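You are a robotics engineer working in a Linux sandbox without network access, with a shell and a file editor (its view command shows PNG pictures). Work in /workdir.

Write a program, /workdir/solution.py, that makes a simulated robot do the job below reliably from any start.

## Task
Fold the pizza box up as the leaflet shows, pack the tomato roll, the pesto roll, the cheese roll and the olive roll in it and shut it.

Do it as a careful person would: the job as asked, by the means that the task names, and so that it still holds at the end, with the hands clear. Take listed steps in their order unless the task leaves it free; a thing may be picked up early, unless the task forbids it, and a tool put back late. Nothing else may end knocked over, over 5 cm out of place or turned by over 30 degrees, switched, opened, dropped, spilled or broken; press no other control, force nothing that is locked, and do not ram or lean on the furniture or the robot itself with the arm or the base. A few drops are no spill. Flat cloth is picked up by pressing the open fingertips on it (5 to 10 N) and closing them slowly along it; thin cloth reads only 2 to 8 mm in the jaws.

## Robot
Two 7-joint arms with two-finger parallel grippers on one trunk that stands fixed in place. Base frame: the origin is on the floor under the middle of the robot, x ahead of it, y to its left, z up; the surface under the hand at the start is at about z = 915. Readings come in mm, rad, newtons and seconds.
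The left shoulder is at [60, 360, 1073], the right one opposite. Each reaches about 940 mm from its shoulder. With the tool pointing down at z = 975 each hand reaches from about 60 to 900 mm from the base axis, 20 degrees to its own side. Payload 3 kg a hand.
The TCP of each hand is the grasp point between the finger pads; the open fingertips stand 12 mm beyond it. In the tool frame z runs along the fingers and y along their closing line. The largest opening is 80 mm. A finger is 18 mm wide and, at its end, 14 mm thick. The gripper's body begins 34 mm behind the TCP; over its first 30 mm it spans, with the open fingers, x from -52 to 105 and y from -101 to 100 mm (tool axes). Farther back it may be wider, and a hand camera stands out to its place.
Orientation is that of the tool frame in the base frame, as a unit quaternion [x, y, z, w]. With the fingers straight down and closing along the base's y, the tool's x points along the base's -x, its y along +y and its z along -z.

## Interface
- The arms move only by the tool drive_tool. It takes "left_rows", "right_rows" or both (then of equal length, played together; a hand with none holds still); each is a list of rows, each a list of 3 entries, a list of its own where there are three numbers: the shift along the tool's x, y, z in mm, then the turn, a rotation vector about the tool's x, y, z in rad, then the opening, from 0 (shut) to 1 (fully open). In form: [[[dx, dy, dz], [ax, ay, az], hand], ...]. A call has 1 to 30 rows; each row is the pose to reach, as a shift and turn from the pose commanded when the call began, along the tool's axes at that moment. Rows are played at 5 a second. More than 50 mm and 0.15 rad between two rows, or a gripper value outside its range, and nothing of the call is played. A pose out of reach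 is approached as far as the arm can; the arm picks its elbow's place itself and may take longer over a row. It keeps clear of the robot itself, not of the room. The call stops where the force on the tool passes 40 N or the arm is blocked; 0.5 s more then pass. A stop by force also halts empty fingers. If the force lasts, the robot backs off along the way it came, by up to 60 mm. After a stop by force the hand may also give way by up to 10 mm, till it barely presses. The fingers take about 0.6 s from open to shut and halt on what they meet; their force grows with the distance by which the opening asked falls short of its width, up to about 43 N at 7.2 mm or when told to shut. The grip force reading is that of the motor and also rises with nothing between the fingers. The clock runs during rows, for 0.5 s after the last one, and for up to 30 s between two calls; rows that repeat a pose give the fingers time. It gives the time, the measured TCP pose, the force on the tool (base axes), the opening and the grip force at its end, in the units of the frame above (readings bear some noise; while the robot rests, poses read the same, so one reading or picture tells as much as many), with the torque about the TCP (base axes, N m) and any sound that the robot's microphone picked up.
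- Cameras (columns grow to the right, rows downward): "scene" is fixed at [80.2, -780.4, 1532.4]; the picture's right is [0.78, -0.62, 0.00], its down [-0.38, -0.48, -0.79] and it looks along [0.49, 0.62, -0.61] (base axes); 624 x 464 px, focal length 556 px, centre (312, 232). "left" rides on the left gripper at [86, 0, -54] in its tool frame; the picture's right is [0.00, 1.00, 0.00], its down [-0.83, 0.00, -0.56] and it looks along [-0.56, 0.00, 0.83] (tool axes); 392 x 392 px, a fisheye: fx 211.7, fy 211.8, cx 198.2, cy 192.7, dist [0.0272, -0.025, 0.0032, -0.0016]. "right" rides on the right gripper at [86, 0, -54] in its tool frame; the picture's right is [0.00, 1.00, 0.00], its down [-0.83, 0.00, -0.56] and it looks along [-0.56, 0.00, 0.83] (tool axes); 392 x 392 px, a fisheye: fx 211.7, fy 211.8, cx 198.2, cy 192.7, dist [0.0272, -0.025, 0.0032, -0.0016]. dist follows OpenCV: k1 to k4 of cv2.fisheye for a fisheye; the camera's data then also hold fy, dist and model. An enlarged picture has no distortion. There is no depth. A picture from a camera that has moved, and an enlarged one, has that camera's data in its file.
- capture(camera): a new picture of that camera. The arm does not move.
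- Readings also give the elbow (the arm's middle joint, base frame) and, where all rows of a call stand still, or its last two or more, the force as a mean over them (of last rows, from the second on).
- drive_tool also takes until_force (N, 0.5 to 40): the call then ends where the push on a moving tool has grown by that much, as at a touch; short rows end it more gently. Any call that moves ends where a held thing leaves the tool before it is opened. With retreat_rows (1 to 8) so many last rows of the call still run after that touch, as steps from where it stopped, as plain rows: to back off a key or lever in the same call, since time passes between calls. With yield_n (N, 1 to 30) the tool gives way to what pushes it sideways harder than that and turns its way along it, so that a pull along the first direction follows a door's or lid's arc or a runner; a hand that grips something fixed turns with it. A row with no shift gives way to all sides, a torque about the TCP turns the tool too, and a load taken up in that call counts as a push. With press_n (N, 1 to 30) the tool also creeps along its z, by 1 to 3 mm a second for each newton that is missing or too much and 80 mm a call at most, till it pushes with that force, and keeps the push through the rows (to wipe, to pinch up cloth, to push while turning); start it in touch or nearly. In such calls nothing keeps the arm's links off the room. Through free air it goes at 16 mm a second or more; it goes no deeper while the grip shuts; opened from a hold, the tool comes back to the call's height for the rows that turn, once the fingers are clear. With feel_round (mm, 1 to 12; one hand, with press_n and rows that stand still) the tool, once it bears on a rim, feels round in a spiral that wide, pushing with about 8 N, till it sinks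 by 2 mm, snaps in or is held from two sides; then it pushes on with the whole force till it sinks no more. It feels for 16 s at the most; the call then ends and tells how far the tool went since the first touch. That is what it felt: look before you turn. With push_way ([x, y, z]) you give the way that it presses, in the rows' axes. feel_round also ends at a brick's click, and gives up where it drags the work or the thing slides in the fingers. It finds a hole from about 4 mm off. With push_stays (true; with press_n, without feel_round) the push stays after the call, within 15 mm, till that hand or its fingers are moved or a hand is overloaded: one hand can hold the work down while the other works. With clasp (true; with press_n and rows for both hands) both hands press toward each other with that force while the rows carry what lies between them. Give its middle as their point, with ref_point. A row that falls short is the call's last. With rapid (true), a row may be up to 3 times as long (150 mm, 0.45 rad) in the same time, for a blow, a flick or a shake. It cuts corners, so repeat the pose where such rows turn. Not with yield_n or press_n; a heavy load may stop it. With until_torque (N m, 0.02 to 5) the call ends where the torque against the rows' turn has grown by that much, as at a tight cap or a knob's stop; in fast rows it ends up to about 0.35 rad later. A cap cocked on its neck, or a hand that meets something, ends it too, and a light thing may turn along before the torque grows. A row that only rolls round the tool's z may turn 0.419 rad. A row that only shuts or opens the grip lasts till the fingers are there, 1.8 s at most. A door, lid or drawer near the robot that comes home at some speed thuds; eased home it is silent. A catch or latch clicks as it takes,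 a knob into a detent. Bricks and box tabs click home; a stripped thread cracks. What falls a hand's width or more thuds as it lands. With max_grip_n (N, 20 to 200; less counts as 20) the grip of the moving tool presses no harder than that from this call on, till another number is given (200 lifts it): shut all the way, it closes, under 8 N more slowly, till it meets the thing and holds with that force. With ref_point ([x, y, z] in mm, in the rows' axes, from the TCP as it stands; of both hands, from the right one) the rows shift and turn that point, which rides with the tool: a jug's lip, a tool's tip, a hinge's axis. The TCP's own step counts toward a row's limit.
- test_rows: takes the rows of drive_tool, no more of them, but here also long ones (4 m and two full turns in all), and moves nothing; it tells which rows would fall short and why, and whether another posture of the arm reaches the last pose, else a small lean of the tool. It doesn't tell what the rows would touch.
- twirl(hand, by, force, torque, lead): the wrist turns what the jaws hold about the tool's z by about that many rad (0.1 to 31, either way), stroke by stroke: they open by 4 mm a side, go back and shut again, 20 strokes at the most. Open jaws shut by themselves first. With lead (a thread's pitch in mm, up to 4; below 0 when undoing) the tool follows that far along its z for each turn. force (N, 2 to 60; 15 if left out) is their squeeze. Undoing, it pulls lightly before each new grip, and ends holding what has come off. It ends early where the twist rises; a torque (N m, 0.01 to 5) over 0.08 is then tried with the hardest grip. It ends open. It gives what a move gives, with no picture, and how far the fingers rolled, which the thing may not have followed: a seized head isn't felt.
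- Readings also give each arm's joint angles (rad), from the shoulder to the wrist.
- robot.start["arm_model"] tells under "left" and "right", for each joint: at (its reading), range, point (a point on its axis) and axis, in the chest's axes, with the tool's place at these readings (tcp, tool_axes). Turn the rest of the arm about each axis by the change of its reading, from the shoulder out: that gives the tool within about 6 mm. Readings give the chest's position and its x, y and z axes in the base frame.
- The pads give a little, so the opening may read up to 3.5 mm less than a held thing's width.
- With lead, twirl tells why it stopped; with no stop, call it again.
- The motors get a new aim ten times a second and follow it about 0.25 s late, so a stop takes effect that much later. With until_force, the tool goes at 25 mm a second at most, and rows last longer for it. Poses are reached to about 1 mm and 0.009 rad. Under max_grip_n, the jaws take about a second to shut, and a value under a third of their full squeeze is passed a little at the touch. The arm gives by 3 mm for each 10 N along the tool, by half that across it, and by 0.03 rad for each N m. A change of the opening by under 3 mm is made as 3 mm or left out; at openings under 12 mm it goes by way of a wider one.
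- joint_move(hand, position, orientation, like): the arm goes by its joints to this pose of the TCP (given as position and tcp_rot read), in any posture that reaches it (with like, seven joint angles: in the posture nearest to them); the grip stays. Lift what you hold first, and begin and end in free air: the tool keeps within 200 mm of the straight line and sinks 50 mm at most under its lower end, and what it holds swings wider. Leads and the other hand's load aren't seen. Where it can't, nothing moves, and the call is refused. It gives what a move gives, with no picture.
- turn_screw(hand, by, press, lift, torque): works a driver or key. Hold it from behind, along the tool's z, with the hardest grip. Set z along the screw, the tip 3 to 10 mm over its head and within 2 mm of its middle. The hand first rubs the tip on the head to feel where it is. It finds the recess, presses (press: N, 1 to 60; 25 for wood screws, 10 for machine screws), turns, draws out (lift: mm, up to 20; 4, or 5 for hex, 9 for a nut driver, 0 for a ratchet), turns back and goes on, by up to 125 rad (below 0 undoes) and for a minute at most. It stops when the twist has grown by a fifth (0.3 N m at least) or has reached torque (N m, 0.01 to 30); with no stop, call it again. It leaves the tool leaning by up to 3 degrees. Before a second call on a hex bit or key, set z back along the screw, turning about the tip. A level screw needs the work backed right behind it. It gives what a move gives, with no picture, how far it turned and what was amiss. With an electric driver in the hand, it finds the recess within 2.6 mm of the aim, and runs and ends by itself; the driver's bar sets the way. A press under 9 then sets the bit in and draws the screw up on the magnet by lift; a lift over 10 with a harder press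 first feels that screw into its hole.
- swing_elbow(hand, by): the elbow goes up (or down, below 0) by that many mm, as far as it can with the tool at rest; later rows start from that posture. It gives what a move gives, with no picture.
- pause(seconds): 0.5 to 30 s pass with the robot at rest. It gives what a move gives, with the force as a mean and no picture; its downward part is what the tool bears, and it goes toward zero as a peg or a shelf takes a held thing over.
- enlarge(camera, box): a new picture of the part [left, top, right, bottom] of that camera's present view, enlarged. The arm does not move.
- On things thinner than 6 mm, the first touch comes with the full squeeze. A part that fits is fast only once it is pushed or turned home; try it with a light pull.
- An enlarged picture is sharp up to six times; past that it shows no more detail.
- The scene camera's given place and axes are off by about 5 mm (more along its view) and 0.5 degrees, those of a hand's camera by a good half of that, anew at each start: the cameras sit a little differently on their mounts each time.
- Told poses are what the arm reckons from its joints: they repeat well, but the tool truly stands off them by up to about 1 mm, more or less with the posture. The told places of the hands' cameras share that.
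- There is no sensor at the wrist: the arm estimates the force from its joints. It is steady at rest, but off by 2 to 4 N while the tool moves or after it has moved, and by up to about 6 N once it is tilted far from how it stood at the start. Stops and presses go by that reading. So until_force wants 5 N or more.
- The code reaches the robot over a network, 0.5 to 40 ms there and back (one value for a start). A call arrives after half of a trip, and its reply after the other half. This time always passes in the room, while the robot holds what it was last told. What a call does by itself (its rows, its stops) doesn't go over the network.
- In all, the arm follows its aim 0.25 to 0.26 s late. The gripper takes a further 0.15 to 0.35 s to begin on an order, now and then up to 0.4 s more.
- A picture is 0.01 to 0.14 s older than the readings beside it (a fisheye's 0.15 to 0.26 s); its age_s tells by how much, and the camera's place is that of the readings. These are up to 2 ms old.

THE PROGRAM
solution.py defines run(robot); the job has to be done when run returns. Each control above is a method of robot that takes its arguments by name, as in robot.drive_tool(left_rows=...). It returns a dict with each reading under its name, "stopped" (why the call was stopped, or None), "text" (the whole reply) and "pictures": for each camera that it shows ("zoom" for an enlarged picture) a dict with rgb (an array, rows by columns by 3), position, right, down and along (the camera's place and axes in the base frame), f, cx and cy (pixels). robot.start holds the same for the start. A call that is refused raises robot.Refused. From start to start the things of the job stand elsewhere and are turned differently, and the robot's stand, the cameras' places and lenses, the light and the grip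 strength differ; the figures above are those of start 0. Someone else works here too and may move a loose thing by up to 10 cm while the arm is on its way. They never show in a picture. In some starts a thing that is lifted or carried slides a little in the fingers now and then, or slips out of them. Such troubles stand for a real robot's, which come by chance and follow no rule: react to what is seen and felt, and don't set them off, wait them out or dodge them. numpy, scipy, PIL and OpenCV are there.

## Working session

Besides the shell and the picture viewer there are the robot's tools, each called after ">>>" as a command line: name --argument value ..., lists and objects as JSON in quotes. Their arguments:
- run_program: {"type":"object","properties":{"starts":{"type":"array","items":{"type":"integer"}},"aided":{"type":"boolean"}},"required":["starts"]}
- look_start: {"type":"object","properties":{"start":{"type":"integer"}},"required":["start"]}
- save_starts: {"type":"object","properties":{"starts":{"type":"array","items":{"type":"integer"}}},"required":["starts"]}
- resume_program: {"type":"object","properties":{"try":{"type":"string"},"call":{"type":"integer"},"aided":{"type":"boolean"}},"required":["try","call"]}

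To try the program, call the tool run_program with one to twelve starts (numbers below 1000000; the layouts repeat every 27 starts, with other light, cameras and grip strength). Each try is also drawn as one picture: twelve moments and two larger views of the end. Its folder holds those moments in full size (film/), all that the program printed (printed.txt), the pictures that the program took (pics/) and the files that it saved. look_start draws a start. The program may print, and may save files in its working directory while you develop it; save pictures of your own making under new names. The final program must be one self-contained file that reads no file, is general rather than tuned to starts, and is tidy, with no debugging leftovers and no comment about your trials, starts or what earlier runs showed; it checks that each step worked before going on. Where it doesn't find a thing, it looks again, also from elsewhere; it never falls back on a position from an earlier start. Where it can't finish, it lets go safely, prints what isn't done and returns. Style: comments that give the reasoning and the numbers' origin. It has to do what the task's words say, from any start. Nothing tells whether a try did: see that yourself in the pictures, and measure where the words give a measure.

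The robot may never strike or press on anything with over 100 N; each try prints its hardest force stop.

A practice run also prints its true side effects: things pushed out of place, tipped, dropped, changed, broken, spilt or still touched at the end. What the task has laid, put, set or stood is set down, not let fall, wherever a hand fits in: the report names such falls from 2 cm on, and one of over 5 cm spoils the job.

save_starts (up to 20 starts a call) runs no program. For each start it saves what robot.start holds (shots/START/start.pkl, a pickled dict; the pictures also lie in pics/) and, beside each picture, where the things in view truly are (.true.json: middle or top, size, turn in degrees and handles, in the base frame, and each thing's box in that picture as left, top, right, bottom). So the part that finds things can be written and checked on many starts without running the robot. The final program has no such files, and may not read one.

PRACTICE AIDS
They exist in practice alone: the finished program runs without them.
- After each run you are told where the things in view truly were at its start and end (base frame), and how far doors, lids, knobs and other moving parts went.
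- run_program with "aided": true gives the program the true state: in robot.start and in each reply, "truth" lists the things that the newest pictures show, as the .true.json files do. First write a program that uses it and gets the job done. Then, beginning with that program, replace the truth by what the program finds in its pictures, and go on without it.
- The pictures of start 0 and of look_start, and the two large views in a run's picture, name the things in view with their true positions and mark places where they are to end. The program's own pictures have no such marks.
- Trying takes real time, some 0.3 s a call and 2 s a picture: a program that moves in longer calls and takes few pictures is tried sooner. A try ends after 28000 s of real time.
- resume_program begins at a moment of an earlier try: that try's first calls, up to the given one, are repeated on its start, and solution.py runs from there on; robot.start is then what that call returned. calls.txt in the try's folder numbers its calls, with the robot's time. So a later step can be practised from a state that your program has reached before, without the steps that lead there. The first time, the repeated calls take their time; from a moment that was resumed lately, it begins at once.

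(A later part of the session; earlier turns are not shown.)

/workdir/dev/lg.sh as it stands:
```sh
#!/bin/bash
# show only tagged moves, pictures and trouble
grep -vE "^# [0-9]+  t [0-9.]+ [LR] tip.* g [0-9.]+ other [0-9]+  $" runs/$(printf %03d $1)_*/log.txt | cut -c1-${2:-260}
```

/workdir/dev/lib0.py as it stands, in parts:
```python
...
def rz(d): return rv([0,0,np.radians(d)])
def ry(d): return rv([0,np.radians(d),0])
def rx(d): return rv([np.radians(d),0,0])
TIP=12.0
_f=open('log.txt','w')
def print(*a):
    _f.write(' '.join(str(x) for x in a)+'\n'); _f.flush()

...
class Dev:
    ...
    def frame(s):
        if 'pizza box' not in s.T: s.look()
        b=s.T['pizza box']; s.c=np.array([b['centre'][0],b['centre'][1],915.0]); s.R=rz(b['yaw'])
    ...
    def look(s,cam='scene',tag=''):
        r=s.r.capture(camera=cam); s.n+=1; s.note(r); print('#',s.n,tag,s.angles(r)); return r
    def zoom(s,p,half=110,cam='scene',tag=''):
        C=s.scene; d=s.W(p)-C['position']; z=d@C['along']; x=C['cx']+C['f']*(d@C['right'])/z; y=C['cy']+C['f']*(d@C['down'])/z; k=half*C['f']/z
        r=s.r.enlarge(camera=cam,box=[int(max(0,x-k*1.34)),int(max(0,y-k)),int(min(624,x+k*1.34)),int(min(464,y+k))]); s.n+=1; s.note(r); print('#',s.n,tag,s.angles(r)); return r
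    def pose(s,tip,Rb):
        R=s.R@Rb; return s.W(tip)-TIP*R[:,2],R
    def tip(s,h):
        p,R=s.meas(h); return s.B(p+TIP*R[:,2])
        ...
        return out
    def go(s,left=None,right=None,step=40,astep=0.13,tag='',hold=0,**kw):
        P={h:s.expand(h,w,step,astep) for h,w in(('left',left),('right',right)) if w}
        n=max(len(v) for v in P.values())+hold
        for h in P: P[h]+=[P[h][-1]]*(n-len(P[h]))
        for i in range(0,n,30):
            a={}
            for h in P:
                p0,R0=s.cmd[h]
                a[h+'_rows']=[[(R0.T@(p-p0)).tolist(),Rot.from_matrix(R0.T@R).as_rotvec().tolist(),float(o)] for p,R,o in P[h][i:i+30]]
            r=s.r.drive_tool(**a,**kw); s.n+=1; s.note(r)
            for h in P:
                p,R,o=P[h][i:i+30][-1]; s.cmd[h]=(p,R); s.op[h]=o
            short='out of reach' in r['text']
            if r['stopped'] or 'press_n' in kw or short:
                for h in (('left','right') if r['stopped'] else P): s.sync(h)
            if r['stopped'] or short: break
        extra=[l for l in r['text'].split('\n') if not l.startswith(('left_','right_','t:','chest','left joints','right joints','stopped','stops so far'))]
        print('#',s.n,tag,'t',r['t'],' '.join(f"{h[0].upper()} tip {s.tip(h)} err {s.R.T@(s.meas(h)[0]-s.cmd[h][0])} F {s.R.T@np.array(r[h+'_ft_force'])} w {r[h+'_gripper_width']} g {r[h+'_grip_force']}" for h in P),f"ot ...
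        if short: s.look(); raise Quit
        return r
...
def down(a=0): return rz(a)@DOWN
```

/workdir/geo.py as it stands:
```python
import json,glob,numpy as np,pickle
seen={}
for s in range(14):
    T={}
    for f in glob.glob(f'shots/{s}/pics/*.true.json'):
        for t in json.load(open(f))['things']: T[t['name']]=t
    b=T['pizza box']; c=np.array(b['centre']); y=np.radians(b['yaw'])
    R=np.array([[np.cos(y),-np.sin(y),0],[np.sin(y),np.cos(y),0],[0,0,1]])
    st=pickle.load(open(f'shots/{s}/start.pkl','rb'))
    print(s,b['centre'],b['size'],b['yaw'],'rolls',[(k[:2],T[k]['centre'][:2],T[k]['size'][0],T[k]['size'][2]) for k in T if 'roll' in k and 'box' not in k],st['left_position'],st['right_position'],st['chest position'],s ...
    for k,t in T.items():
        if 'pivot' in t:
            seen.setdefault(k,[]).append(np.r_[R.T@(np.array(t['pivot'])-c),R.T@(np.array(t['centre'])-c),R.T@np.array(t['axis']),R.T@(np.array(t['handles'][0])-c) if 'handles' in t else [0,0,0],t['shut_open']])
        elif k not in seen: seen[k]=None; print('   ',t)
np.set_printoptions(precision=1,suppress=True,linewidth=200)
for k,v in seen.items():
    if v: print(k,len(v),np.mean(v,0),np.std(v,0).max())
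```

View /workdir/pics/s.png

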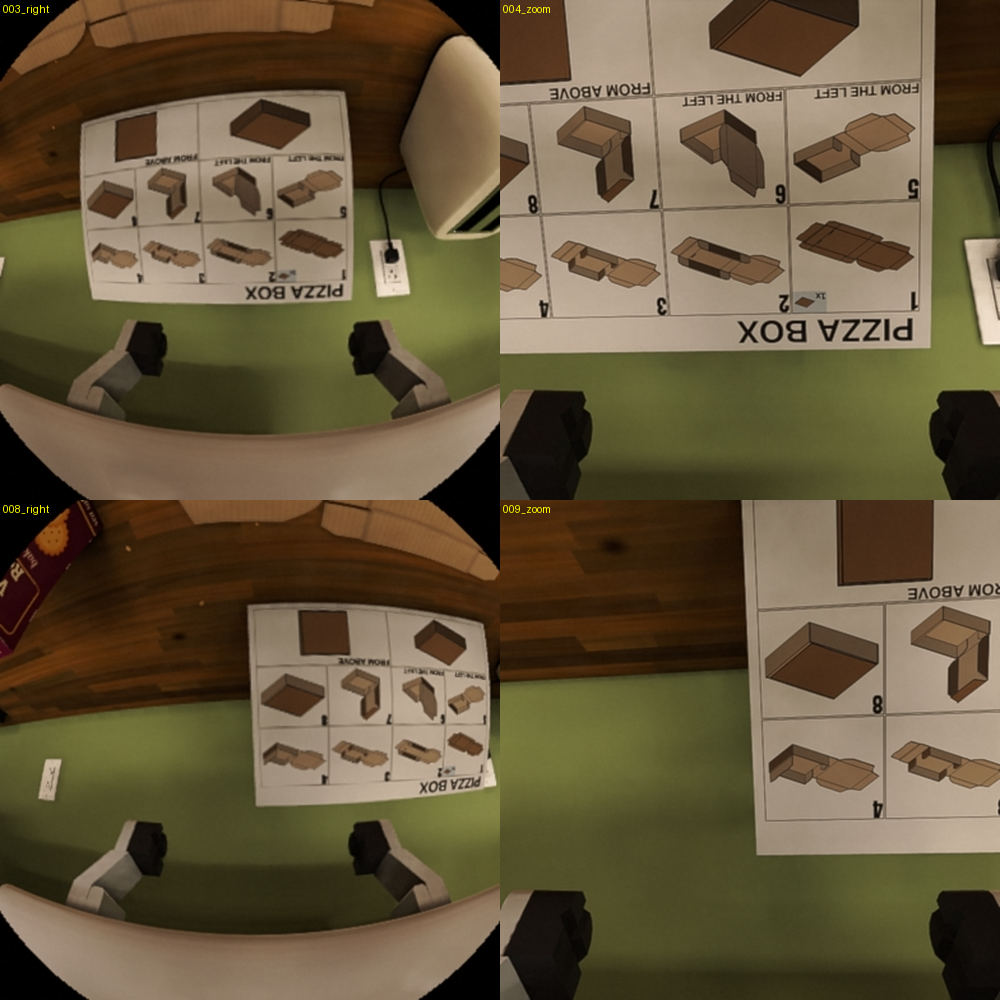

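```bash
cd /workdir; python3 - <<'E'
import json,glob,numpy as np,pickle
for s in range(14):
    T={}
    for f in glob.glob(f'shots/{s}/pics/*.true.json'):
        for t in json.load(open(f))['things']: T[t['name']]=t
    b=T['pizza box']; st=pickle.load(open(f'shots/{s}/start.pkl','rb'))
    r=np.array([T[k]['centre'][:2] for k in T if k.endswith('roll') and 'goal' not in k])
    print(s,b['centre'][:2],b['yaw'],'tin',r.mean(0).round(),len(r),[(k,T[k].get('centre')) for k in T if not k.startswith('pizza') and 'roll' not in k],np.round(st['pictures']['scene']['position']),st['left_position'],st['right_position'])
E
python3 geo.py | tail -22; cat runs/022*/printed.txt | tail -5
```

```text
0 [628.0, -220.0] 174.0 tin [594. 107.] 4 [('kitchen scale tare button', [726.0, 277.0, 934.0])] [  80. -780. 1532.] [591.8, 275.2, 1257.2] [506.5, -290.2, 1168.7]
1 [725.0, -241.0] -167.0 tin [728. 168.] 4 [('small baking tin', [728.0, 168.0, 920.0]), ('toaster browning dial', [877.0, 110.0, 953.0])] [ 521. -893. 2122.] [562.6, 243.9, 1168.2] [503.2, -166.0, 1179.2]
2 [720.0, -190.0] 178.0 tin [726. 170.] 4 [('small baking tin', [726.0, 170.0, 920.0])] [  295. -1064.  1848.] [597.2, 321.8, 1245.7] [559.3, -141.8, 1219.4]
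3 [621.0, -218.0] -170.0 tin [509. 135.] 4 [('small baking tin', [509.0, 135.0, 920.0]), ('kitchen scale tare button', [676.0, 227.0, 934.0]), ('toaster browning dial', [677.0, 60.0, 953.0]), ('toaster lever', [786.0, 90.0, 1041.0])] [ 202. -698. 1823.] [474.0, 217.3, 1198.3] [487.7, -232.1, 1229.4]
4 [625.0, -111.0] -178.0 tin [586. 222.] 4 [('toaster lever', [836.0, 190.0, 1041.0]), ('kitchen scale tare button', [726.0, 327.0, 934.0]), ('small baking tin', [585.0, 222.0, 920.0]), ('toaster browning dial', [727.0, 160.0, 953.0]), ('toaster', [867.0, 190.0, 1010.0]), ('kitchen scale', [810.0, 385.0, 924.0])] [   45. -1025.  1762.] [619.1, 286.9, 1233.6] [474.9, -98.1, 1237.9]
5 [701.0, -186.0] 176.0 tin [682. 188.] 4 [('small baking tin', [681.0, 188.0, 920.0])] [ 522. -709. 1832.] [522.7, 310.1, 1187.9] [545.6, -197.4, 1248.9]
6 [534.0, -223.0] 176.0 tin [410. 172.] 4 [('toaster lever', [686.0, 90.0, 1041.0]), ('kitchen scale tare button', [576.0, 227.0, 934.0]), ('toaster cancel button', [580.0, 120.0, 953.0]), ('kitchen scale', [660.0, 285.0, 924.0]), ('toaster', [717.0, 90.0, 1010.0])] [-104. -812. 2057.] [583.0, 244.7, 1191.5] [590.0, -147.7, 1149.7]
7 [715.0, -87.0] 150.0 tin [710. 223.] 4 [('small baking tin', [710.0, 223.0, 920.0])] [ 454. -784. 1518.] [516.8, 233.6, 1258.2] [517.4, -142.4, 1192.4]
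8 [728.0, -338.0] -165.0 tin [706.  16.] 4 [('small baking tin', [706.0, 16.0, 920.0]), ('toaster browning dial', [877.0, 10.0, 953.0])] [ 593. -809. 1849.] [575.4, 104.5, 1176.0] [539.7, -348.1, 1192.7]
9 [701.0, -257.0] 153.0 tin [668.  67.] 4 [('small baking tin', [668.0, 67.0, 920.0]), ('kitchen scale tare button', [826.0, 177.0, 934.0]), ('toaster browning dial', [827.0, 10.0, 953.0]), ('kitchen scale', [910.0, 235.0, 924.0]), ('kettle switch', [863.0, 428.0, 953.0])] [ 194. -779. 1593.] [613.5, 218.2, 1149.0] [480.3, -311.3, 1223.1]
10 [630.0, -208.0] 163.0 tin [652. 165.] 4 [('small baking tin', [652.0, 165.0, 920.0])] [ 220. -734. 1637.] [498.7, 279.6, 1202.4] [628.6, -240.5, 1221.6]
11 [604.0, -180.0] -166.0 tin [559. 253.] 4 [('small baking tin', [559.0, 253.0, 920.0])] [ 409. -850. 1666.] [483.2, 339.3, 1210.8] [572.6, -168.1, 1202.9]
12 [674.0, -289.0] 157.0 tin [704.  67.] 4 [] [  19. -975. 1881.] [545.2, 219.5, 1247.2] [574.7, -284.8, 1213.3]
13 [720.0, -223.0] 165.0 tin [706. 152.] 4 [('small baking tin', [706.0, 152.0, 920.0])] [ 426. -916. 1563.] [577.6, 253.4, 1152.8] [642.9, -260.8, 1220.7]
8 [728.0, -338.0, 916.0] [173.0, 183.0, 3.0] -165.0 rolls [('to', [745.0, -30.0], 52.0, 20.0), ('pe', [752.0, 54.0], 52.0, 20.0), ('ch', [661.0, -23.0], 52.0, 20.0), ('ol', [668.0, 61.0], 52.0, 20.0)] [575.4, 104.5, 1176.0] [539.7, -348.1, 1192.7] [-0.1, 0.1, 1072.9] [ 593.2 -809.3 1848.7]
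9 [701.0, -257.0, 916.0] [173.0, 183.0, 3.0] 153.0 rolls [('to', [700.0, 117.0], 52.0, 20.0), ('pe', [618.0, 99.0], 52.0, 20.0), ('ch', [718.0, 35.0], 52.0, 20.0), ('ol', [635.0, 17.0], 52.0, 20.0)] [613.5, 218.2, 1149.0] [480.3, -311.3, 1223.1] [0.0, 0.2, 1073.0] [ 193.6 -779.4 1593.4]
10 [630.0, -208.0, 916.0] [173.0, 183.0, 3.0] 163.0 rolls [('to', [615.0, 119.0], 52.0, 20.0), ('pe', [698.0, 128.0], 52.0, 20.0), ('ch', [605.0, 202.0], 52.0, 20.0), ('ol', [689.0, 212.0], 52.0, 20.0)] [498.7, 279.6, 1202.4] [628.6, -240.5, 1221.6] [-0.0, 0.2, 1073.1] [ 219.9 -733.9 1637.2]
11 [604.0, -180.0, 916.0] [173.0, 183.0, 3.0] -166.0 rolls [('to', [585.0, 199.0], 52.0, 20.0), ('pe', [613.0, 279.0], 52.0, 20.0), ('ch', [506.0, 227.0], 52.0, 20.0), ('ol', [533.0, 306.0], 52.0, 20.0)] [483.2, 339.3, 1210.8] [572.6, -168.1, 1202.9] [-0.0, 0.1, 1073.0] [ 408.7 -850.2 1665.9]
12 [674.0, -289.0, 916.0] [173.0, 183.0, 3.0] 157.0 rolls [('to', [664.0, 23.0], 52.0, 20.0), ('pe', [748.0, 27.0], 52.0, 20.0), ('ch', [660.0, 107.0], 52.0, 20.0), ('ol', [744.0, 111.0], 52.0, 20.0)] [545.2, 219.5, 1247.2] [574.7, -284.8, 1213.3] [0.1, 0.1, 1073.1] [  19.  -974.9 1881.1]
13 [720.0, -223.0, 916.0] [173.0, 183.0, 3.0] 165.0 rolls [('to', [749.0, 112.0], 52.0, 20.0), ('pe', [746.0, 196.0], 52.0, 20.0), ('ch', [666.0, 108.0], 52.0, 20.0), ('ol', [662.0, 192.0], 52.0, 20.0)] [577.6, 253.4, 1152.8] [642.9, -260.8, 1220.7] [-0.1, 0.1, 1073.0] [ 426.2 -916.5 1563.1]
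pizza box right back ear 13 [111.3  88.3   0.  110.3 115.3   0.    1.    0.    0.  106.4 135.9   0.   90.    0. ] 0.7208346715612854
pizza box right side 13 [ 86.6   0.1   0.  110.9   0.    0.    0.   -1.    0.    0.    0.    0.   90.    0. ] 0.7163777487531001
pizza box back wall 12 [  0.1  91.6   0.   -0.  115.7   0.    1.    0.    0.    0.    0.    0.   90.    0. ] 0.6368094852202304
pizza box right lid wing 8 [ 81.8 226.2   0.  100.4 229.7   0.    0.   -1.    0.  113.5 240.6   0.   90.    0. ] 1.1820836351423767
pizza box lid 6 [ -0.2 139.5   0.   -0.4 226.    0.    1.    0.    0.    0.    0.    0.   90.    0. ] 0.9125517968677281
pizza box right front ear 12 [ 111.5  -88.2    0.   110.9 -117.3    0.    -1.    -0.     0.   106.6 -140.3    0.    90.     0. ] 0.8391354916123055
pizza box left back ear 5 [-111.    87.6    0.  -110.5  114.4    0.     1.     0.     0.  -100.8  135.2    0.    90.     0. ] 0.7271792343610065
pizza box front wall 12 [   0.1  -91.8    0.     0.2 -115.9    0.    -1.     0.     0.     0.     0.     0.    90.     0. ] 0.7456650844404462
pizza box left side 7 [ -86.4   -0.1    0.  -110.7   -0.1    0.     0.     1.     0.     0.     0.     0.    90.     0. ] 0.6627329589689265
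pizza box wall top 9 [   0.3 -139.6    0.     0.1 -143.1    0.    -1.    -0.     0.     0.     0.     0.    90.     0. ] 0.8554852233291008
pizza box inner wall 6 [  -0.3 -146.4    0.    -0.1 -170.2    0.    -1.     0.     0.    -0.2 -185.5    0.    90.     0. ] 1.1715132582863976
toaster browning dial 5 [-139.2 -286.1   37.  -133.4 -286.4   37.    -1.     0.     0.  -132.4 -286.4   37.     0.   250. ] 90.17687359653216
pizza box left front ear 4 [-111.3  -88.2    0.  -110.8 -117.5    0.    -1.     0.     0.  -100.9 -140.4    0.    90.     0. ] 0.8933551904589621
pizza box lid flap 1 [ -2.6 312.6   0.   -2.5 332.3   0.    1.    0.    0.   -2.8 344.8   0.   90.    0. ] 0.0
pizza box left lid wing 1 [ -83.   225.7    0.  -102.   228.6    0.    -0.     1.     0.  -115.2  239.5    0.    90.     0. ] 0.0
kettle switch 1 [ 145.  -716.3   37.   166.6 -683.9   37.    -0.8    0.5    0.   168.8 -679.4   41.     0.    14. ] 0.0
```

```bash
cd /workdir; cat > dev/e19.py <<'E'
def main(robot):
    d=Dev(robot); d.scene=robot.start['pictures']['scene']
    R=ry(-34)@down(0)
    for v in(-110,70,240):
        d.go(right=[(np.array([0,v,270])-R@[86,0,-66],R,1)]); robot.pause(seconds=.5)
        d.look('right'); robot.enlarge(camera='right',box=[70,65,326,321])
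        if v==-110: robot.enlarge(camera='right',box=[100,100,230,230])
        if v==70: robot.enlarge(camera='right',box=[170,70,300,200])
E
cat dev/lib0.py dev/steps.py dev/e19.py > solution.py
```

```text
(no output)
```

>>> run_program --starts '[0]' --aided true

```text
start 0: the program ran to its end; ended at 2 s after 2 calls; force stops 0; side effects: none; picture: runs/023_start0/film.png
truly, at the start (base frame, mm): pizza box middle [628.0, -220.0, 916.0], turned 174.0 degrees; tomato roll middle [637.0, 67.0, 929.0], turned -88.0 degrees; pizza box inside top [627.0, -221.0, 918.0], turned 174.0 degrees; pesto roll middle [634.0, 151.0, 929.0], turned -18.0 degrees; cheese roll middle [553.0, 64.0, 929.0], turned 52.0 degrees; olive roll middle [550.0, 147.0, 929.0], turned 122.0 degrees; pizza box right back ear middle [505.0, -322.0, 916.0], turned to 0.0 degrees (shut 90.0, open 0.0); pizza box right side middle [518.0, -207.0, 916.0], turned to 0.0 degrees (shut 90.0, open 0.0); pizza box back wall middle [615.0, -335.0, 916.0], turned to -0.0 degrees (shut 90.0, open 0.0); pizza box right lid wing middle [502.0, -437.0, 916.0], turned to 0.0 degrees (shut 90.0, open 0.0); pizza box lid middle [603.0, -444.0, 916.0], turned to 0.0 degrees (shut 90.0, open 0.0); pizza box right front ear middle [531.0, -91.0, 916.0], turned to -0.0 degrees (shut 90.0, open 0.0); pizza box left back ear middle [725.0, -346.0, 916.0], turned to 0.0 degrees (shut 90.0, open 0.0); pizza box front wall middle [640.0, -104.0, 916.0], turned to -0.0 degrees (shut 90.0, open 0.0); pizza box left side middle [738.0, -232.0, 916.0], turned to 0.0 degrees (shut 90.0, open 0.0); kitchen scale tare button middle [726.0, 277.0, 934.0], slid to -0.0 (shut 0.0, open 2.0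)
truly, at the end (base frame, mm): pizza box middle [628.0, -220.0, 916.0], turned 174.0 degrees; tomato roll middle [637.0, 67.0, 929.0], turned -88.0 degrees; pizza box inside top [627.0, -221.0, 918.0], turned 174.0 degrees; pesto roll middle [634.0, 151.0, 929.0], turned -18.0 degrees; cheese roll middle [553.0, 64.0, 929.0], turned 52.0 degrees; olive roll middle [550.0, 147.0, 929.0], turned 122.0 degrees; pizza box front wall middle [640.0, -104.0, 916.0], turned to -0.0 degrees (shut 90.0, open 0.0); pizza box wall top middle [643.0, -77.0, 916.0], turned to -0.0 degrees (shut 90.0, open 0.0); pizza box inner wall middle [646.0, -50.0, 916.0], turned to 0.0 degrees (shut 90.0, open 0.0); pizza box left front ear middle [750.0, -115.0, 916.0], turned to -0.0 degrees (shut 90.0, open 0.0); pizza box left side middle [738.0, -232.0, 916.0], turned to 0.0 degrees (shut 90.0, open 0.0); pizza box right front ear middle [531.0, -91.0, 916.0], turned to -0.0 degrees (shut 90.0, open 0.0); pizza box right side middle [518.0, -207.0, 916.0], turned to 0.0 degrees (shut 90.0, open 0.0); toaster browning dial middle [727.0, 110.0, 953.0], turned to 100.0 degrees (shut 0.0, open 250.0); pizza box back wall middle [615.0, -335.0, 916.0], turned to -0.0 degrees (shut 90.0, open 0.0); pizza box left back ear middle [725.0, -346.0, 916.0], turned to 0.0 degrees (shut 90.0, open 0.0)
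truly, parts that move: pizza box right back ear turns from 90 (shut) to 0 (open) degrees: 0 at the start, 0 to 0 on the way, 0 at the end; pizza box right side turns from 90 (shut) to 0 (open) degrees: 0 at the start, 0 to 0 on the way, 0 at the end; pizza box back wall turns from 90 (shut) to 0 (open) degrees: -0 at the start, -0 to -0 on the way, -0 at the end; pizza box right lid wing turns from 90 (shut) to 0 (open) degrees: 0 at the start, 0 to 0 on the way, 0 at the end; pizza box lid turns from 90 (shut) to 0 (open) degrees: 0 at the start, 0 to 0 on the way, 0 at the end; pizza box right front ear turns from 90 (shut) to 0 (open) degrees: -0 at the start, -0 to -0 on the way, -0 at the end; pizza box left back ear turns from 90 (shut) to 0 (open) degrees: 0 at the start, 0 to 0 on the way, 0 at the end; pizza box front wall turns from 90 (shut) to 0 (open) degrees: -0 at the start, -0 to -0 on the way, -0 at the end
```

```bash
cd /workdir; cat runs/023*/log.txt | cut -c1-400; cat > dev/e19.py <<'E'
def main(robot):
    d=Dev(robot); d.scene=robot.start['pictures']['scene']
    R=ry(-14)@down(0)
    for v in(-110,70,240):
        d.go(right=[(np.array([110,v,270])-R@[86,0,-66],R,1)]); robot.pause(seconds=.5)
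        d.look('right'); robot.enlarge(camera='right',box=[70,35,326,291])
        robot.enlarge(camera='right',box=[130,40,266,176])
E
cat dev/lib0.py dev/steps.py dev/e19.py > solution.py
```

```text
# 1  t 2.4 R tip [ -26.8 -100.7  169.8] err [0. 0. 0.] F [1.  1.3 0.6] w 80.0 g 0.1 other 2  ['right hand out of reach, approached as far as the arm can: row 7 (row 7: the arm is stretched; short by 13.0 mm and 0.035 rad)']
# 2   | box [628.0, -220.0, 916.0] 174.0 tilt 0
```

>>> run_program --starts '[0]' --aided true

```text
start 0: the program ran to its end; ended at 9 s after 15 calls; force stops 0; side effects: none; picture: runs/024_start0/film.png
truly, at the start (base frame, mm): pizza box middle [628.0, -220.0, 916.0], turned 174.0 degrees; tomato roll middle [637.0, 67.0, 929.0], turned -88.0 degrees; pizza box inside top [627.0, -221.0, 918.0], turned 174.0 degrees; pesto roll middle [634.0, 151.0, 929.0], turned -18.0 degrees; cheese roll middle [553.0, 64.0, 929.0], turned 52.0 degrees; olive roll middle [550.0, 147.0, 929.0], turned 122.0 degrees; pizza box right back ear middle [505.0, -322.0, 916.0], turned to 0.0 degrees (shut 90.0, open 0.0); pizza box right side middle [518.0, -207.0, 916.0], turned to 0.0 degrees (shut 90.0, open 0.0); pizza box back wall middle [615.0, -335.0, 916.0], turned to -0.0 degrees (shut 90.0, open 0.0); pizza box right lid wing middle [502.0, -437.0, 916.0], turned to 0.0 degrees (shut 90.0, open 0.0); pizza box lid middle [603.0, -444.0, 916.0], turned to 0.0 degrees (shut 90.0, open 0.0); pizza box right front ear middle [531.0, -91.0, 916.0], turned to -0.0 degrees (shut 90.0, open 0.0); pizza box left back ear middle [725.0, -346.0, 916.0], turned to 0.0 degrees (shut 90.0, open 0.0); pizza box front wall middle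 [640.0, -104.0, 916.0], turned to -0.0 degrees (shut 90.0, open 0.0); pizza box left side middle [738.0, -232.0, 916.0], turned to 0.0 degrees (shut 90.0, open 0.0); kitchen scale tare button middle [726.0, 277.0, 934.0], slid to -0.0 (shut 0.0, open 2.0)
truly, at the end (base frame, mm): pizza box middle [628.0, -220.0, 916.0], turned 174.0 degrees; tomato roll middle [637.0, 67.0, 929.0], turned -88.0 degrees; pizza box inside top [627.0, -221.0, 918.0], turned 174.0 degrees; pesto roll middle [634.0, 151.0, 929.0], turned -18.0 degrees; cheese roll middle [553.0, 64.0, 929.0], turned 52.0 degrees; olive roll middle [550.0, 147.0, 929.0], turned 122.0 degrees; pizza box lid middle [603.0, -444.0, 916.0], turned to 0.0 degrees (shut 90.0, open 0.0); pizza box right lid wing middle [502.0, -437.0, 916.0], turned to 0.0 degrees (shut 90.0, open 0.0); cracker box flap middle [608.0, -660.0, 1125.0], turned to -0.0 degrees (shut 0.0, open 190.0); pizza box lid flap middle [591.0, -550.0, 916.0], turned to 0.0 degrees (shut 90.0, open 0.0); pizza box back wall middle [615.0, -335.0, 916.0], turned to -0.0 degrees (shut 90.0, open 0.0); cracker box middle [608.0, -665.0, 1020.0], turned 180.0 degrees; pizza box left lid wing middle [702.0, -459.0, 916.0], turned to 0.0 degrees (shut 90.0, open 0.0); pizza box right back ear middle [505.0, -322.0, 916.0], turned to 0.0 degrees (shut 90.0, open 0.0); pizza box left back ear middle [725.0, -346.0, 916.0], turned to 0.0 degrees (shut 90.0, open 0.0); pizza box right side middle [518.0, -207.0, 916.0], turned to 0.0 degrees (shut 90.0, open 0.0)
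truly, parts that move: pizza box right back ear turns from 90 (shut) to 0 (open) degrees: 0 at the start, 0 to 0 on the way, 0 at the end; pizza box right side turns from 90 (shut) to 0 (open) degrees: 0 at the start, 0 to 0 on the way, 0 at the end; pizza box back wall turns from 90 (shut) to 0 (open) degrees: -0 at the start, -0 to -0 on the way, -0 at the end; pizza box right lid wing turns from 90 (shut) to 0 (open) degrees: 0 at the start, 0 to 0 on the way, 0 at the end; pizza box lid turns from 90 (shut) to 0 (open) degrees: 0 at the start, 0 to 0 on the way, 0 at the end; pizza box right front ear turns from 90 (shut) to 0 (open) degrees: -0 at the start, -0 to -0 on the way, -0 at the end; pizza box left back ear turns from 90 (shut) to 0 (open) degrees: 0 at the start, 0 to 0 on the way, 0 at the end; pizza box front wall turns from 90 (shut) to 0 (open) degrees: -0 at the start, -0 to -0 on the way, -0 at the end
```

```bash
cd /workdir; cat > dev/rect.py <<'E'
import json,numpy as np,cv2,glob,sys
def proj(C,P):
    d=P-np.array(C['position']); x=d@np.array(C['right']); y=d@np.array(C['down']); z=d@np.array(C['along'])
    if C.get('model')=='fisheye':
        r=np.hypot(x,y); t=np.arctan2(r,z); k=C['dist']; td=t*(1+k[0]*t**2+k[1]*t**4+k[2]*t**6+k[3]*t**8); s=td/np.maximum(r,1e-9)
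        return C['cx']+C['f']*x*s,C['cy']+C['fy']*y*s
    return C['cx']+C['f']*x/z,C['cy']+C['f']*y/z
def rect(f,c,yaw,U,V,s,z=918):
    C=json.load(open(f[:-4]+'.json')); im=cv2.imread(f)
    v,u=np.meshgrid(np.arange(V[0],V[1],1/s),np.arange(U[0],U[1],1/s)); a=np.radians(yaw)
    P=np.stack([c[0]+u*np.cos(a)-v*np.sin(a),c[1]+u*np.sin(a)+v*np.cos(a),u*0+z],-1)
    x,y=proj(C,P); return cv2.remap(im,x.astype('f4'),y.astype('f4'),cv2.INTER_CUBIC)
if __name__=='__main__':
    fs=sorted(glob.glob('runs/024*/pics/*zoom.png')); print(fs); s=2.6
    parts=[rect(fs[k],(628,-220),174,(-150,150),V,s) for k,V in((0,(-215,0)),(2,(0,160)),(4,(160,370)))]
    im=np.hstack(parts); im=cv2.convertScaleAbs(im,alpha=1.5)
    for v in range(-200,370,20): x=int((v+215)*s); cv2.line(im,(x,0),(x,8),(255,255,255)); cv2.putText(im,str(v),(x-12,20),0,.33,(255,255,255)); cv2.line(im,(x,int(150*s)-3),(x,int(150*s)+3),(255,255,255))
    for u in range(-140,150,10):
        y=int((u+150)*s); cv2.putText(im,str(u),(0,y+3),0,.3,(255,255,255))
        for v in range(-200,370,20): cv2.circle(im,(int((v+215)*s),y),1,(255,255,0),-1) if u%20==0 else None
    cv2.imwrite('pics/s.png',im); print(im.shape)
E
python3 dev/rect.py
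```

```text
['runs/024_start0/pics/004_zoom.png', 'runs/024_start0/pics/005_zoom.png', 'runs/024_start0/pics/010_zoom.png', 'runs/024_start0/pics/011_zoom.png', 'runs/024_start0/pics/015_zoom.png', 'runs/024_start0/pics/016_zoom.png']
(781, 1522, 3)
```

View /workdir/pics/s.png

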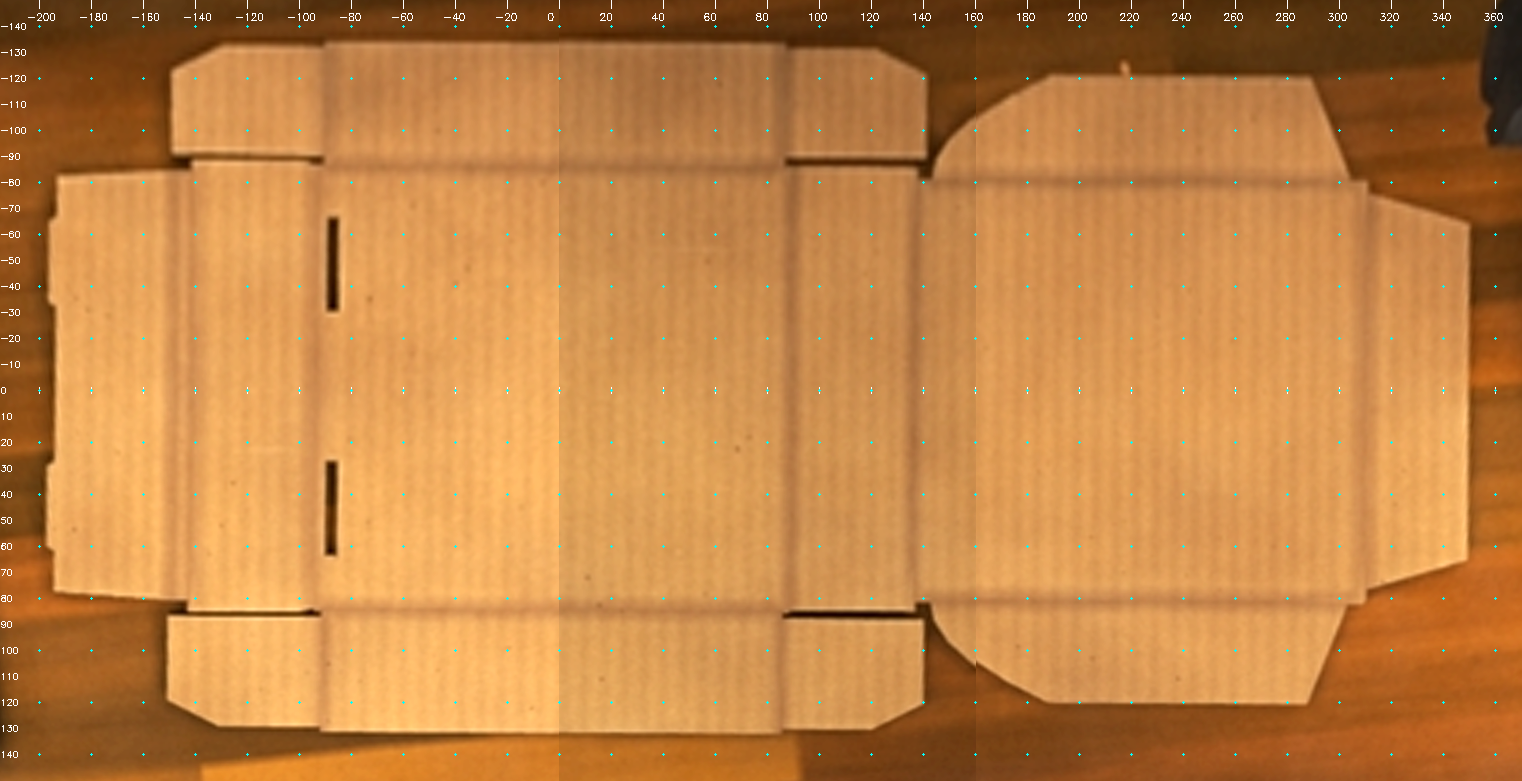

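```bash
cd /workdir
for r in 18 19 20; do echo == $r; dev/lg.sh $r 200 | grep -A1 -E "ear |side " | head -24; done
```

```text
== 18
== 19
# 25 side 1 t 63.1 R tip [70.3 30.2 28.3] err [0.5 0.2 1.6] F [3.2 1.2 4.4] w 0.0 g 33.0  
# 26  R_side=132 L_side=48 | box [599.0, -206.0, 916.0] -179.0 tilt 0
--
# 30 side -1 t 74.9 R tip [-70.2  29.6  28.1] err [-0.4 -0.4  1.4] F [-3.3  1.5  4.3] w 0.0 g 33.2  
# 31  L_side=133 R_side=74 | box [594.0, -207.0, 916.0] 179.0 tilt 0
--
# 35 ear -1 1 t 82.2 R tip [-50.8  95.8  29.6] err [0. 0. 0.] F [-0.8  0.2  1.5] w 0.0 g 33.6 stopped in row 13 (left hand): the force on the tool passed its limit at 40 N (the reading ['stops so far:
# 36  L_back_ear=65 L_side=90 L_lid_wing=1 | box [580.0, -185.0, 916.0] 178.0 tilt 0
--
# 40 ear 1 1 t 92.5 R tip [51.2 72.6 29.1] err [-1.4  0.6  3.1] F [-1.9  1.4 10. ] w 0.0 g 32.7  ['stops so far: 1, the hardest at 40 N']
# 41  R_back_ear=1 back_wall=-1 R_front_ear=-1 lid=1 R_side=134 | box [592.0, -126.0, 917.0] -176.0 tilt 0
--
# 49 ear -1 -1 t 111.5 L tip [-53.  -73.4  34.5] err [-0.4 -1.4  8.5] F [ 0.2 -1.9  1. ] w 0.0 g 33.3  ['stops so far: 1, the hardest at 40 N']
# 50  L_front_ear=133 L_side=75 L_lid_wing=1 | box [582.0, -156.0, 916.0] -175.0 tilt 0
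--
# 54 ear 1 -1 t 122.1 L tip [ 51.9 -73.9  34.2] err [-0.7 -1.9  8.2] F [-1.3 -3.4  0.1] w 0.0 g 33.4  ['stops so far: 1, the hardest at 40 N']
# 55  R_front_ear=136 R_side=80 L_lid_wing=1 | box [583.0, -156.0, 916.0] -175.0 tilt 0
== 20
```

```bash
cd /workdir
python3 - <<'E'
s=open('/workdir/dev/lib0.py').read()
s=s.replace("def go(s,left=None,right=None,step=40,astep=0.13,tag='',hold=0,**kw):","def go(s,left=None,right=None,step=40,astep=0.13,tag='',hold=0,ok=False,**kw):")
s=s.replace("if short: s.look(); raise Quit","if short or (r['stopped'] and not ok): s.look(); s.look('left'); s.look('right'); raise Quit")
open('/workdir/dev/lib0.py','w').write(s)
E
cat > dev/s2.py <<'E'
def cs(a): return np.array([np.cos(np.radians(a)),np.sin(np.radians(a))])
def wall(g,op,v=-60,r=28,a=-90,N=(86.5,1.5),tilt=0):
    # face grip on the near side, which points g degrees above +u
    p=np.array(N)+r*cs(g)
    return ([p[0],v,p[1]],ry(90-g)@rx(tilt)@down(a),op)
def about(pose,C,R,shift=(0,0,0)):
    C=np.array(C,float); return (C+R@(np.array(pose[0])-C)+shift,R@pose[1],pose[2])
def up(pose,dz,op=None): return (np.array(pose[0],float)+[0,0,dz],pose[1],pose[2] if op is None else op)
def A(d,xe=435,xc=560):
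    D=down(180)
    d.go(right=[([-155,45,200],down(90),1),([-155,45,60],D,1),([-155,45,8],D)])
    d.go(right=[([-155,45,0.5],D)],step=3)
    d.go(right=[([-143,45,0.5],D)],step=4)
    d.c=np.array([xe+76.5,-200,915.]); d.R=rz(180)
    d.go(right=[([-143,45,0.5],D)],step=8,tag='drag')
    d.go(right=[([-150,45,30],D),([-150,45,120],D)])
    d.look('right'); d.frame()
    d.go(left=[([200,-150,200],ry(45)@down(-90),.35),wall(0,.35,r=80)],right=[([-121,0,10],D)],tag='pre')
    d.go(right=[([-121,0,1.5],D)],step=4)
    d.go(right=[(d.tip('right'),D,1)],hold=3,tag='hold',press_n=12,push_stays=True)
    d.go(left=[wall(0,.35)],step=15)
    d.go(left=[wall(0,0)],hold=3,tag='grip')
    Fc=np.array([-86.5,1.5])
    d.go(left=[wall(b*1.2,0,N=Fc+173*cs(b)) for b in np.arange(5,55.1,5)],step=20,hold=10,tag='lift'); d.zoom([0,50,60],220)
    d.go(left=[wall(60,0,N=Fc+173*cs(b)) for b in np.arange(45,-1,-15)],step=30,hold=3,tag='down')
    d.go(right=[([-121,0,60],D),([-190,0,70],D,0)]); d.zoom([0,50,20],200)
    d.c[0]=xc
    d.go(left=[wall(60,0)],right=[([-160,0,70],D,0)],step=25,tag='slide'); d.zoom([0,50,20],200)
def sidepush(s,a,v,A):
    r=47.5 if a<90 else 36; p=np.array([86.5,1.5])+r*cs(a)+1.5*cs(a-90)
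    if a<90: p[1]-=11
    return ([s*(p[0]+9),v,p[1]],down(A),0)
def Bf(d,a0=28):
    q=sidepush(-1,a0,-15,180); p=np.array(q[0])+[-10,0,0]
    d.go(right=[(p+[0,0,40],q[1],0),(p,q[1],0)],step=20)
    d.go(right=[sidepush(-1,a,-15,180) for a in np.arange(a0,61,6)],step=8,tag='far 60')
    d.go(right=[sidepush(-1,a,-15,180) for a in(68,76,85,95,105,115,125,132,138,146)],step=8,hold=20,tag='far 146'); d.zoom([-50,0,20],130)
    d.go(right=[sidepush(-1,a,-15,180) for a in(120,100,85,70)]+[([-125,-15,90],down(180),0)],step=15); d.zoom([-50,0,20],130)
def earpose(s,t,e,cap=999,sig=82,r=38,off=0):
    h=12+6*np.sin(np.radians(e)); n=np.array([s*cs(e)[0],t*cs(e)[1],0]); dr=np.array([-s*cs(e)[1],t*cs(e)[0],0])
    k=min(e,cap); a=(0 if s>0 else 180)+s*t*k; m=np.radians(e-k)
    p=np.array([s*(86.5+h/np.tan(np.radians(sig))),t*88,h])+r*dr+(1.5+9*np.cos(m)+20*np.sin(m)+off)*n
    return (p,down(a)@ry(-8*max(0,1-e/70)),0)
def ear(d,h,s,t,top=100,cap=999):
    q=earpose(s,t,0,off=16)
    d.go(**{h:[up(q,70),q]})
    d.go(**{h:[earpose(s,t,e,cap) for e in np.arange(0,top+.1,7.5)]},hold=8,step=12,astep=.14,tag=f'ear {s} {t}')
    d.zoom([s*50,t*90,20],100)
    q=earpose(s,t,35,cap)
    d.go(**{h:[earpose(s,t,e,cap) for e in np.linspace(top,35,5)[1:]]+[up(q,70)]},step=30,astep=.14)
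def trick(d,v=-60):
    d.go(left=[wall(g,0,v) for g in np.arange(66,122.1,7)],hold=2,tag='near 122'); d.zoom([50,0,20],130)
    d.go(left=[wall(122,.2,v)],hold=3,tag='open'); d.zoom([50,0,20],130)
    def P(th,r,lam,w=16):
        p=np.array([86.5,1.5])+r*cs(th)+1.5*cs(th-90)-w/2*cs(lam); return ([p[0],v,p[1]],ry(-lam)@down(-90),w/80)
    d.go(left=[P(120,27.5,31),P(127,27,29),P(134,26.5,27),P(140,26,25),P(146,25.5,24)],hold=20,tag='near 146'); d.zoom([50,0,20],130)
    d.go(left=[P(130,27,27),P(115,28,22),wall(100,.2,v),wall(82,.2,v)],hold=2)
    d.go(left=[wall(82,0,v)],hold=3,tag='regrip'); d.zoom([0,0,20],150)
def rgrip(op,g=84): return wall(g,op,v=45,r=24,a=90,tilt=-20)
def swap(d):
    d.go(left=[wall(82,.4)],hold=3)
    d.go(left=[up(wall(82,.4),80),up(earpose(1,-1,0,off=16),70)],right=[up(rgrip(.4),90)])
    d.go(right=[rgrip(.4)],step=25); d.go(right=[rgrip(0)],hold=3,tag='rgrip')
def pitch(d,P=55):
    d.go(left=[([60,-300,220],down(-90),1)])
    way=[about(rgrip(0),[0,-91.5,1.5],rx(p),[0,0,min(1,p/20)]) for p in np.arange(0,P+.1,5)]
    d.go(right=way,hold=10,tag='pitch'); d.zoom([0,-50,60],200)
    d.go(right=way[::-1]+[rgrip(0)],step=30); d.zoom([0,-90,20],130); d.look('left')
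E
cat > dev/e20.py <<'E'
def main(robot):
    d=Dev(robot); d.scene=robot.start['pictures']['scene']
    A(d); Bf(d); ear(d,'right',-1,-1,97.5,cap=45); ear(d,'right',-1,1,97.5)
    d.go(right=[([0,220,150],down(45),0)])
    trick(d); ear(d,'right',1,1,97.5); swap(d); ear(d,'left',1,-1,97.5); pitch(d)
E
python3 - <<'E'
import numpy as np
exec(open('/workdir/dev/lib0.py').read().replace("open('log.txt','w')","open('/dev/null','w')").replace('def print','def _p')); exec(open('/workdir/dev/s2.py').read())
for s,t in((1,1),(-1,-1)):
  for e in(0,45,90): q=earpose(s,t,e); print(s,t,e,q[0],np.round(q[1][:,0],2).tolist(),np.round(q[1][:,2],2).tolist())
print(np.round(rgrip(0)[1],2).tolist(), np.round(wall(0,0)[1],2).tolist())
E
cat dev/lib0.py dev/s2.py dev/e20.py > solution.py
```

```text
1 1 0 [ 98.7 126.   12. ] [0.99, 0.0, -0.14] [-0.14, 0.0, -0.99]
1 1 45 [ 69.3 122.3  16.2] [0.71, 0.71, -0.05] [-0.04, -0.04, -1.0]
1 1 90 [51.  98.5 18. ] [0.0, 1.0, 0.0] [0.0, 0.0, -1.0]
-1 -1 0 [ -98.7 -126.    12. ] [-0.99, 0.0, -0.14] [0.14, -0.0, -0.99]
-1 -1 45 [ -69.3 -122.3   16.2] [-0.71, -0.71, -0.05] [0.04, 0.04, -1.0]
-1 -1 90 [-51.  -98.5  18. ] [-0.0, -1.0, 0.0] [0.0, 0.0, -1.0]
[[-0.04, 0.99, -0.1], [0.94, -0.0, -0.34], [-0.34, -0.1, -0.93]] [[0.0, -0.0, -1.0], [-1.0, -0.0, 0.0], [-0.0, 1.0, -0.0]]
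```

>>> run_program --starts '[0]' --aided true

```text
start 0: the program ran to its end; ended at 26 s after 15 calls; force stops 0; side effects: pizza box right side is still touched; pizza box left side is still touched; picture: runs/025_start0/film.png
truly, at the start (base frame, mm): pizza box middle [628.0, -220.0, 916.0], turned 174.0 degrees; tomato roll middle [637.0, 67.0, 929.0], turned -88.0 degrees; pizza box inside top [627.0, -221.0, 918.0], turned 174.0 degrees; pesto roll middle [634.0, 151.0, 929.0], turned -18.0 degrees; cheese roll middle [553.0, 64.0, 929.0], turned 52.0 degrees; olive roll middle [550.0, 147.0, 929.0], turned 122.0 degrees; pizza box right back ear middle [505.0, -322.0, 916.0], turned to 0.0 degrees (shut 90.0, open 0.0); pizza box right side middle [518.0, -207.0, 916.0], turned to 0.0 degrees (shut 90.0, open 0.0); pizza box back wall middle [615.0, -335.0, 916.0], turned to -0.0 degrees (shut 90.0, open 0.0); pizza box right lid wing middle [502.0, -437.0, 916.0], turned to 0.0 degrees (shut 90.0, open 0.0); pizza box lid middle [603.0, -444.0, 916.0], turned to 0.0 degrees (shut 90.0, open 0.0); pizza box right front ear middle [531.0, -91.0, 916.0], turned to -0.0 degrees (shut 90.0, open 0.0); pizza box left back ear middle [725.0, -346.0, 916.0], turned to 0.0 degrees (shut 90.0, open 0.0); pizza box front wall middle [640.0, -104.0, 916.0], turned to -0.0 degrees (shut 90.0, open 0.0); pizza box left side middle [738.0, -232.0, 916.0], turned to 0.0 degrees (shut 90.0, open 0.0); kitchen scale tare button middle [726.0, 277.0, 934.0], slid to -0.0 (shut 0.0, open 2.0)
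truly, at the end (base frame, mm): pizza box middle [524.0, -209.0, 966.0], turned 180.0 degrees; tomato roll middle [637.0, 67.0, 929.0], turned -88.0 degrees; pizza box inside top [524.0, -211.0, 968.0], turned 180.0 degrees; pesto roll middle [634.0, 151.0, 929.0], turned -18.0 degrees; cheese roll middle [553.0, 64.0, 929.0], turned 52.0 degrees; pizza box left side middle [622.0, -209.0, 919.0], turned to 24.2 degrees (shut 90.0, open 0.0); pizza box right front ear middle [431.0, -91.0, 1026.0], turned to 0.0 degrees (shut 90.0, open 0.0); pizza box right side middle [431.0, -209.0, 1026.0], turned to 8.3 degrees (shut 90.0, open 0.0); pizza box left back ear middle [621.0, -324.0, 919.0], turned to 0.1 degrees (shut 90.0, open 0.0); pizza box left front ear middle [622.0, -92.0, 919.0], turned to 0.1 degrees (shut 90.0, open 0.0); pizza box front wall middle [524.0, -93.0, 966.0], turned to 0.0 degrees (shut 90.0, open 0.0); pizza box wall top middle [524.0, -66.0, 966.0], turned to -0.0 degrees (shut 90.0, open 0.0); pizza box back wall middle [525.0, -325.0, 969.0], turned to 6.6 degrees (shut 90.0, open 0.0); pizza box inner wall middle [524.0, -39.0, 966.0], turned to -0.0 degrees (shut 90.0, open 0.0); pizza box right back ear middle [431.0, -324.0, 1026.0], turned to 0.0 degrees (shut 90.0, open 0.0); pizza box left lid wing middle [620.0, -437.0, 932.0], turned to 1.6 degrees (shut 90.0, open 0.0)
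truly, parts that move: pizza box right back ear turns from 90 (shut) to 0 (open) degrees: 0 at the start, 0 to 0 on the way, 0 at the end; pizza box right side turns from 90 (shut) to 0 (open) degrees: 0 at the start, -0.2 to 8.3 on the way, 8.3 at the end; pizza box back wall turns from 90 (shut) to 0 (open) degrees: -0 at the start, -0 to 6.6 on the way, 6.6 at the end; pizza box right lid wing turns from 90 (shut) to 0 (open) degrees: 0 at the start, 0 to 0 on the way, 0 at the end; pizza box lid turns from 90 (shut) to 0 (open) degrees: 0 at the start, 0 to 0 on the way, 0 at the end; pizza box right front ear turns from 90 (shut) to 0 (open) degrees: -0 at the start, -0 to -0 on the way, 0 at the end; pizza box left back ear turns from 90 (shut) to 0 (open) degrees: 0 at the start, 0 to 0.1 on the way, 0.1 at the end; pizza box front wall turns from 90 (shut) to 0 (open) degrees: -0 at the start, -0 to -0 on the way, 0 at the end
```

```bash
cd /workdir; dev/lg.sh 25 250
```

```text
# 4 drag t 11.7 R tip [-142.8   45.9    0.4] err [ 0.2  0.9 -0.1] F [-2.1  1.5  1.6] w 80.0 g 0.1 other 1  
# 6   | box [511.0, -209.0, 917.0] 180.0 tilt 0
# 7 pre t 18.1 L tip [166.6 -59.9   1.4] err [ 0.1  0.1 -0.1] F [1.8 3.2 0.2] w 28.2 g 0.0 R tip [-120.6    0.2    9.9] err [ 0.4  0.2 -0.1] F [-0.5  0.5  0.1] w 80.0 g 0.0 other 4  
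# 9 hold t 20.6 R tip [-120.5    0.1    3.1] err [0. 0. 0.] F [ 0.6  0.1 10.9] w 80.0 g 0.0 other 4  
# 11 grip t 23.6 L tip [114.2 -60.    1.8] err [-0.3 -0.   0.3] F [ 1.2  4.  -0.5] w 2.6 g 43.0 other 11  
# 12 lift t 25.5 L tip [ 82.8 -60.1 114. ] err [0. 0. 0.] F [ 5.5 -2.1 -0.5] w 2.6 g 43.1 other 13  ['left hand out of reach, approached as far as the arm can: row 7 (row 7: the arm would meet the other arm; short by 8.0 mm and 0.052 rad)']
# 13  L_side=24 R_side=8 back_wall=7 | box [524.0, -209.0, 966.0] 180.0 tilt 31
# 14  L_side=24 R_side=8 back_wall=7 | box [524.0, -209.0, 966.0] 180.0 tilt 31
# 15  L_side=24 R_side=8 back_wall=7 L_lid_wing=2 | box [524.0, -209.0, 966.0] 180.0 tilt 31
```

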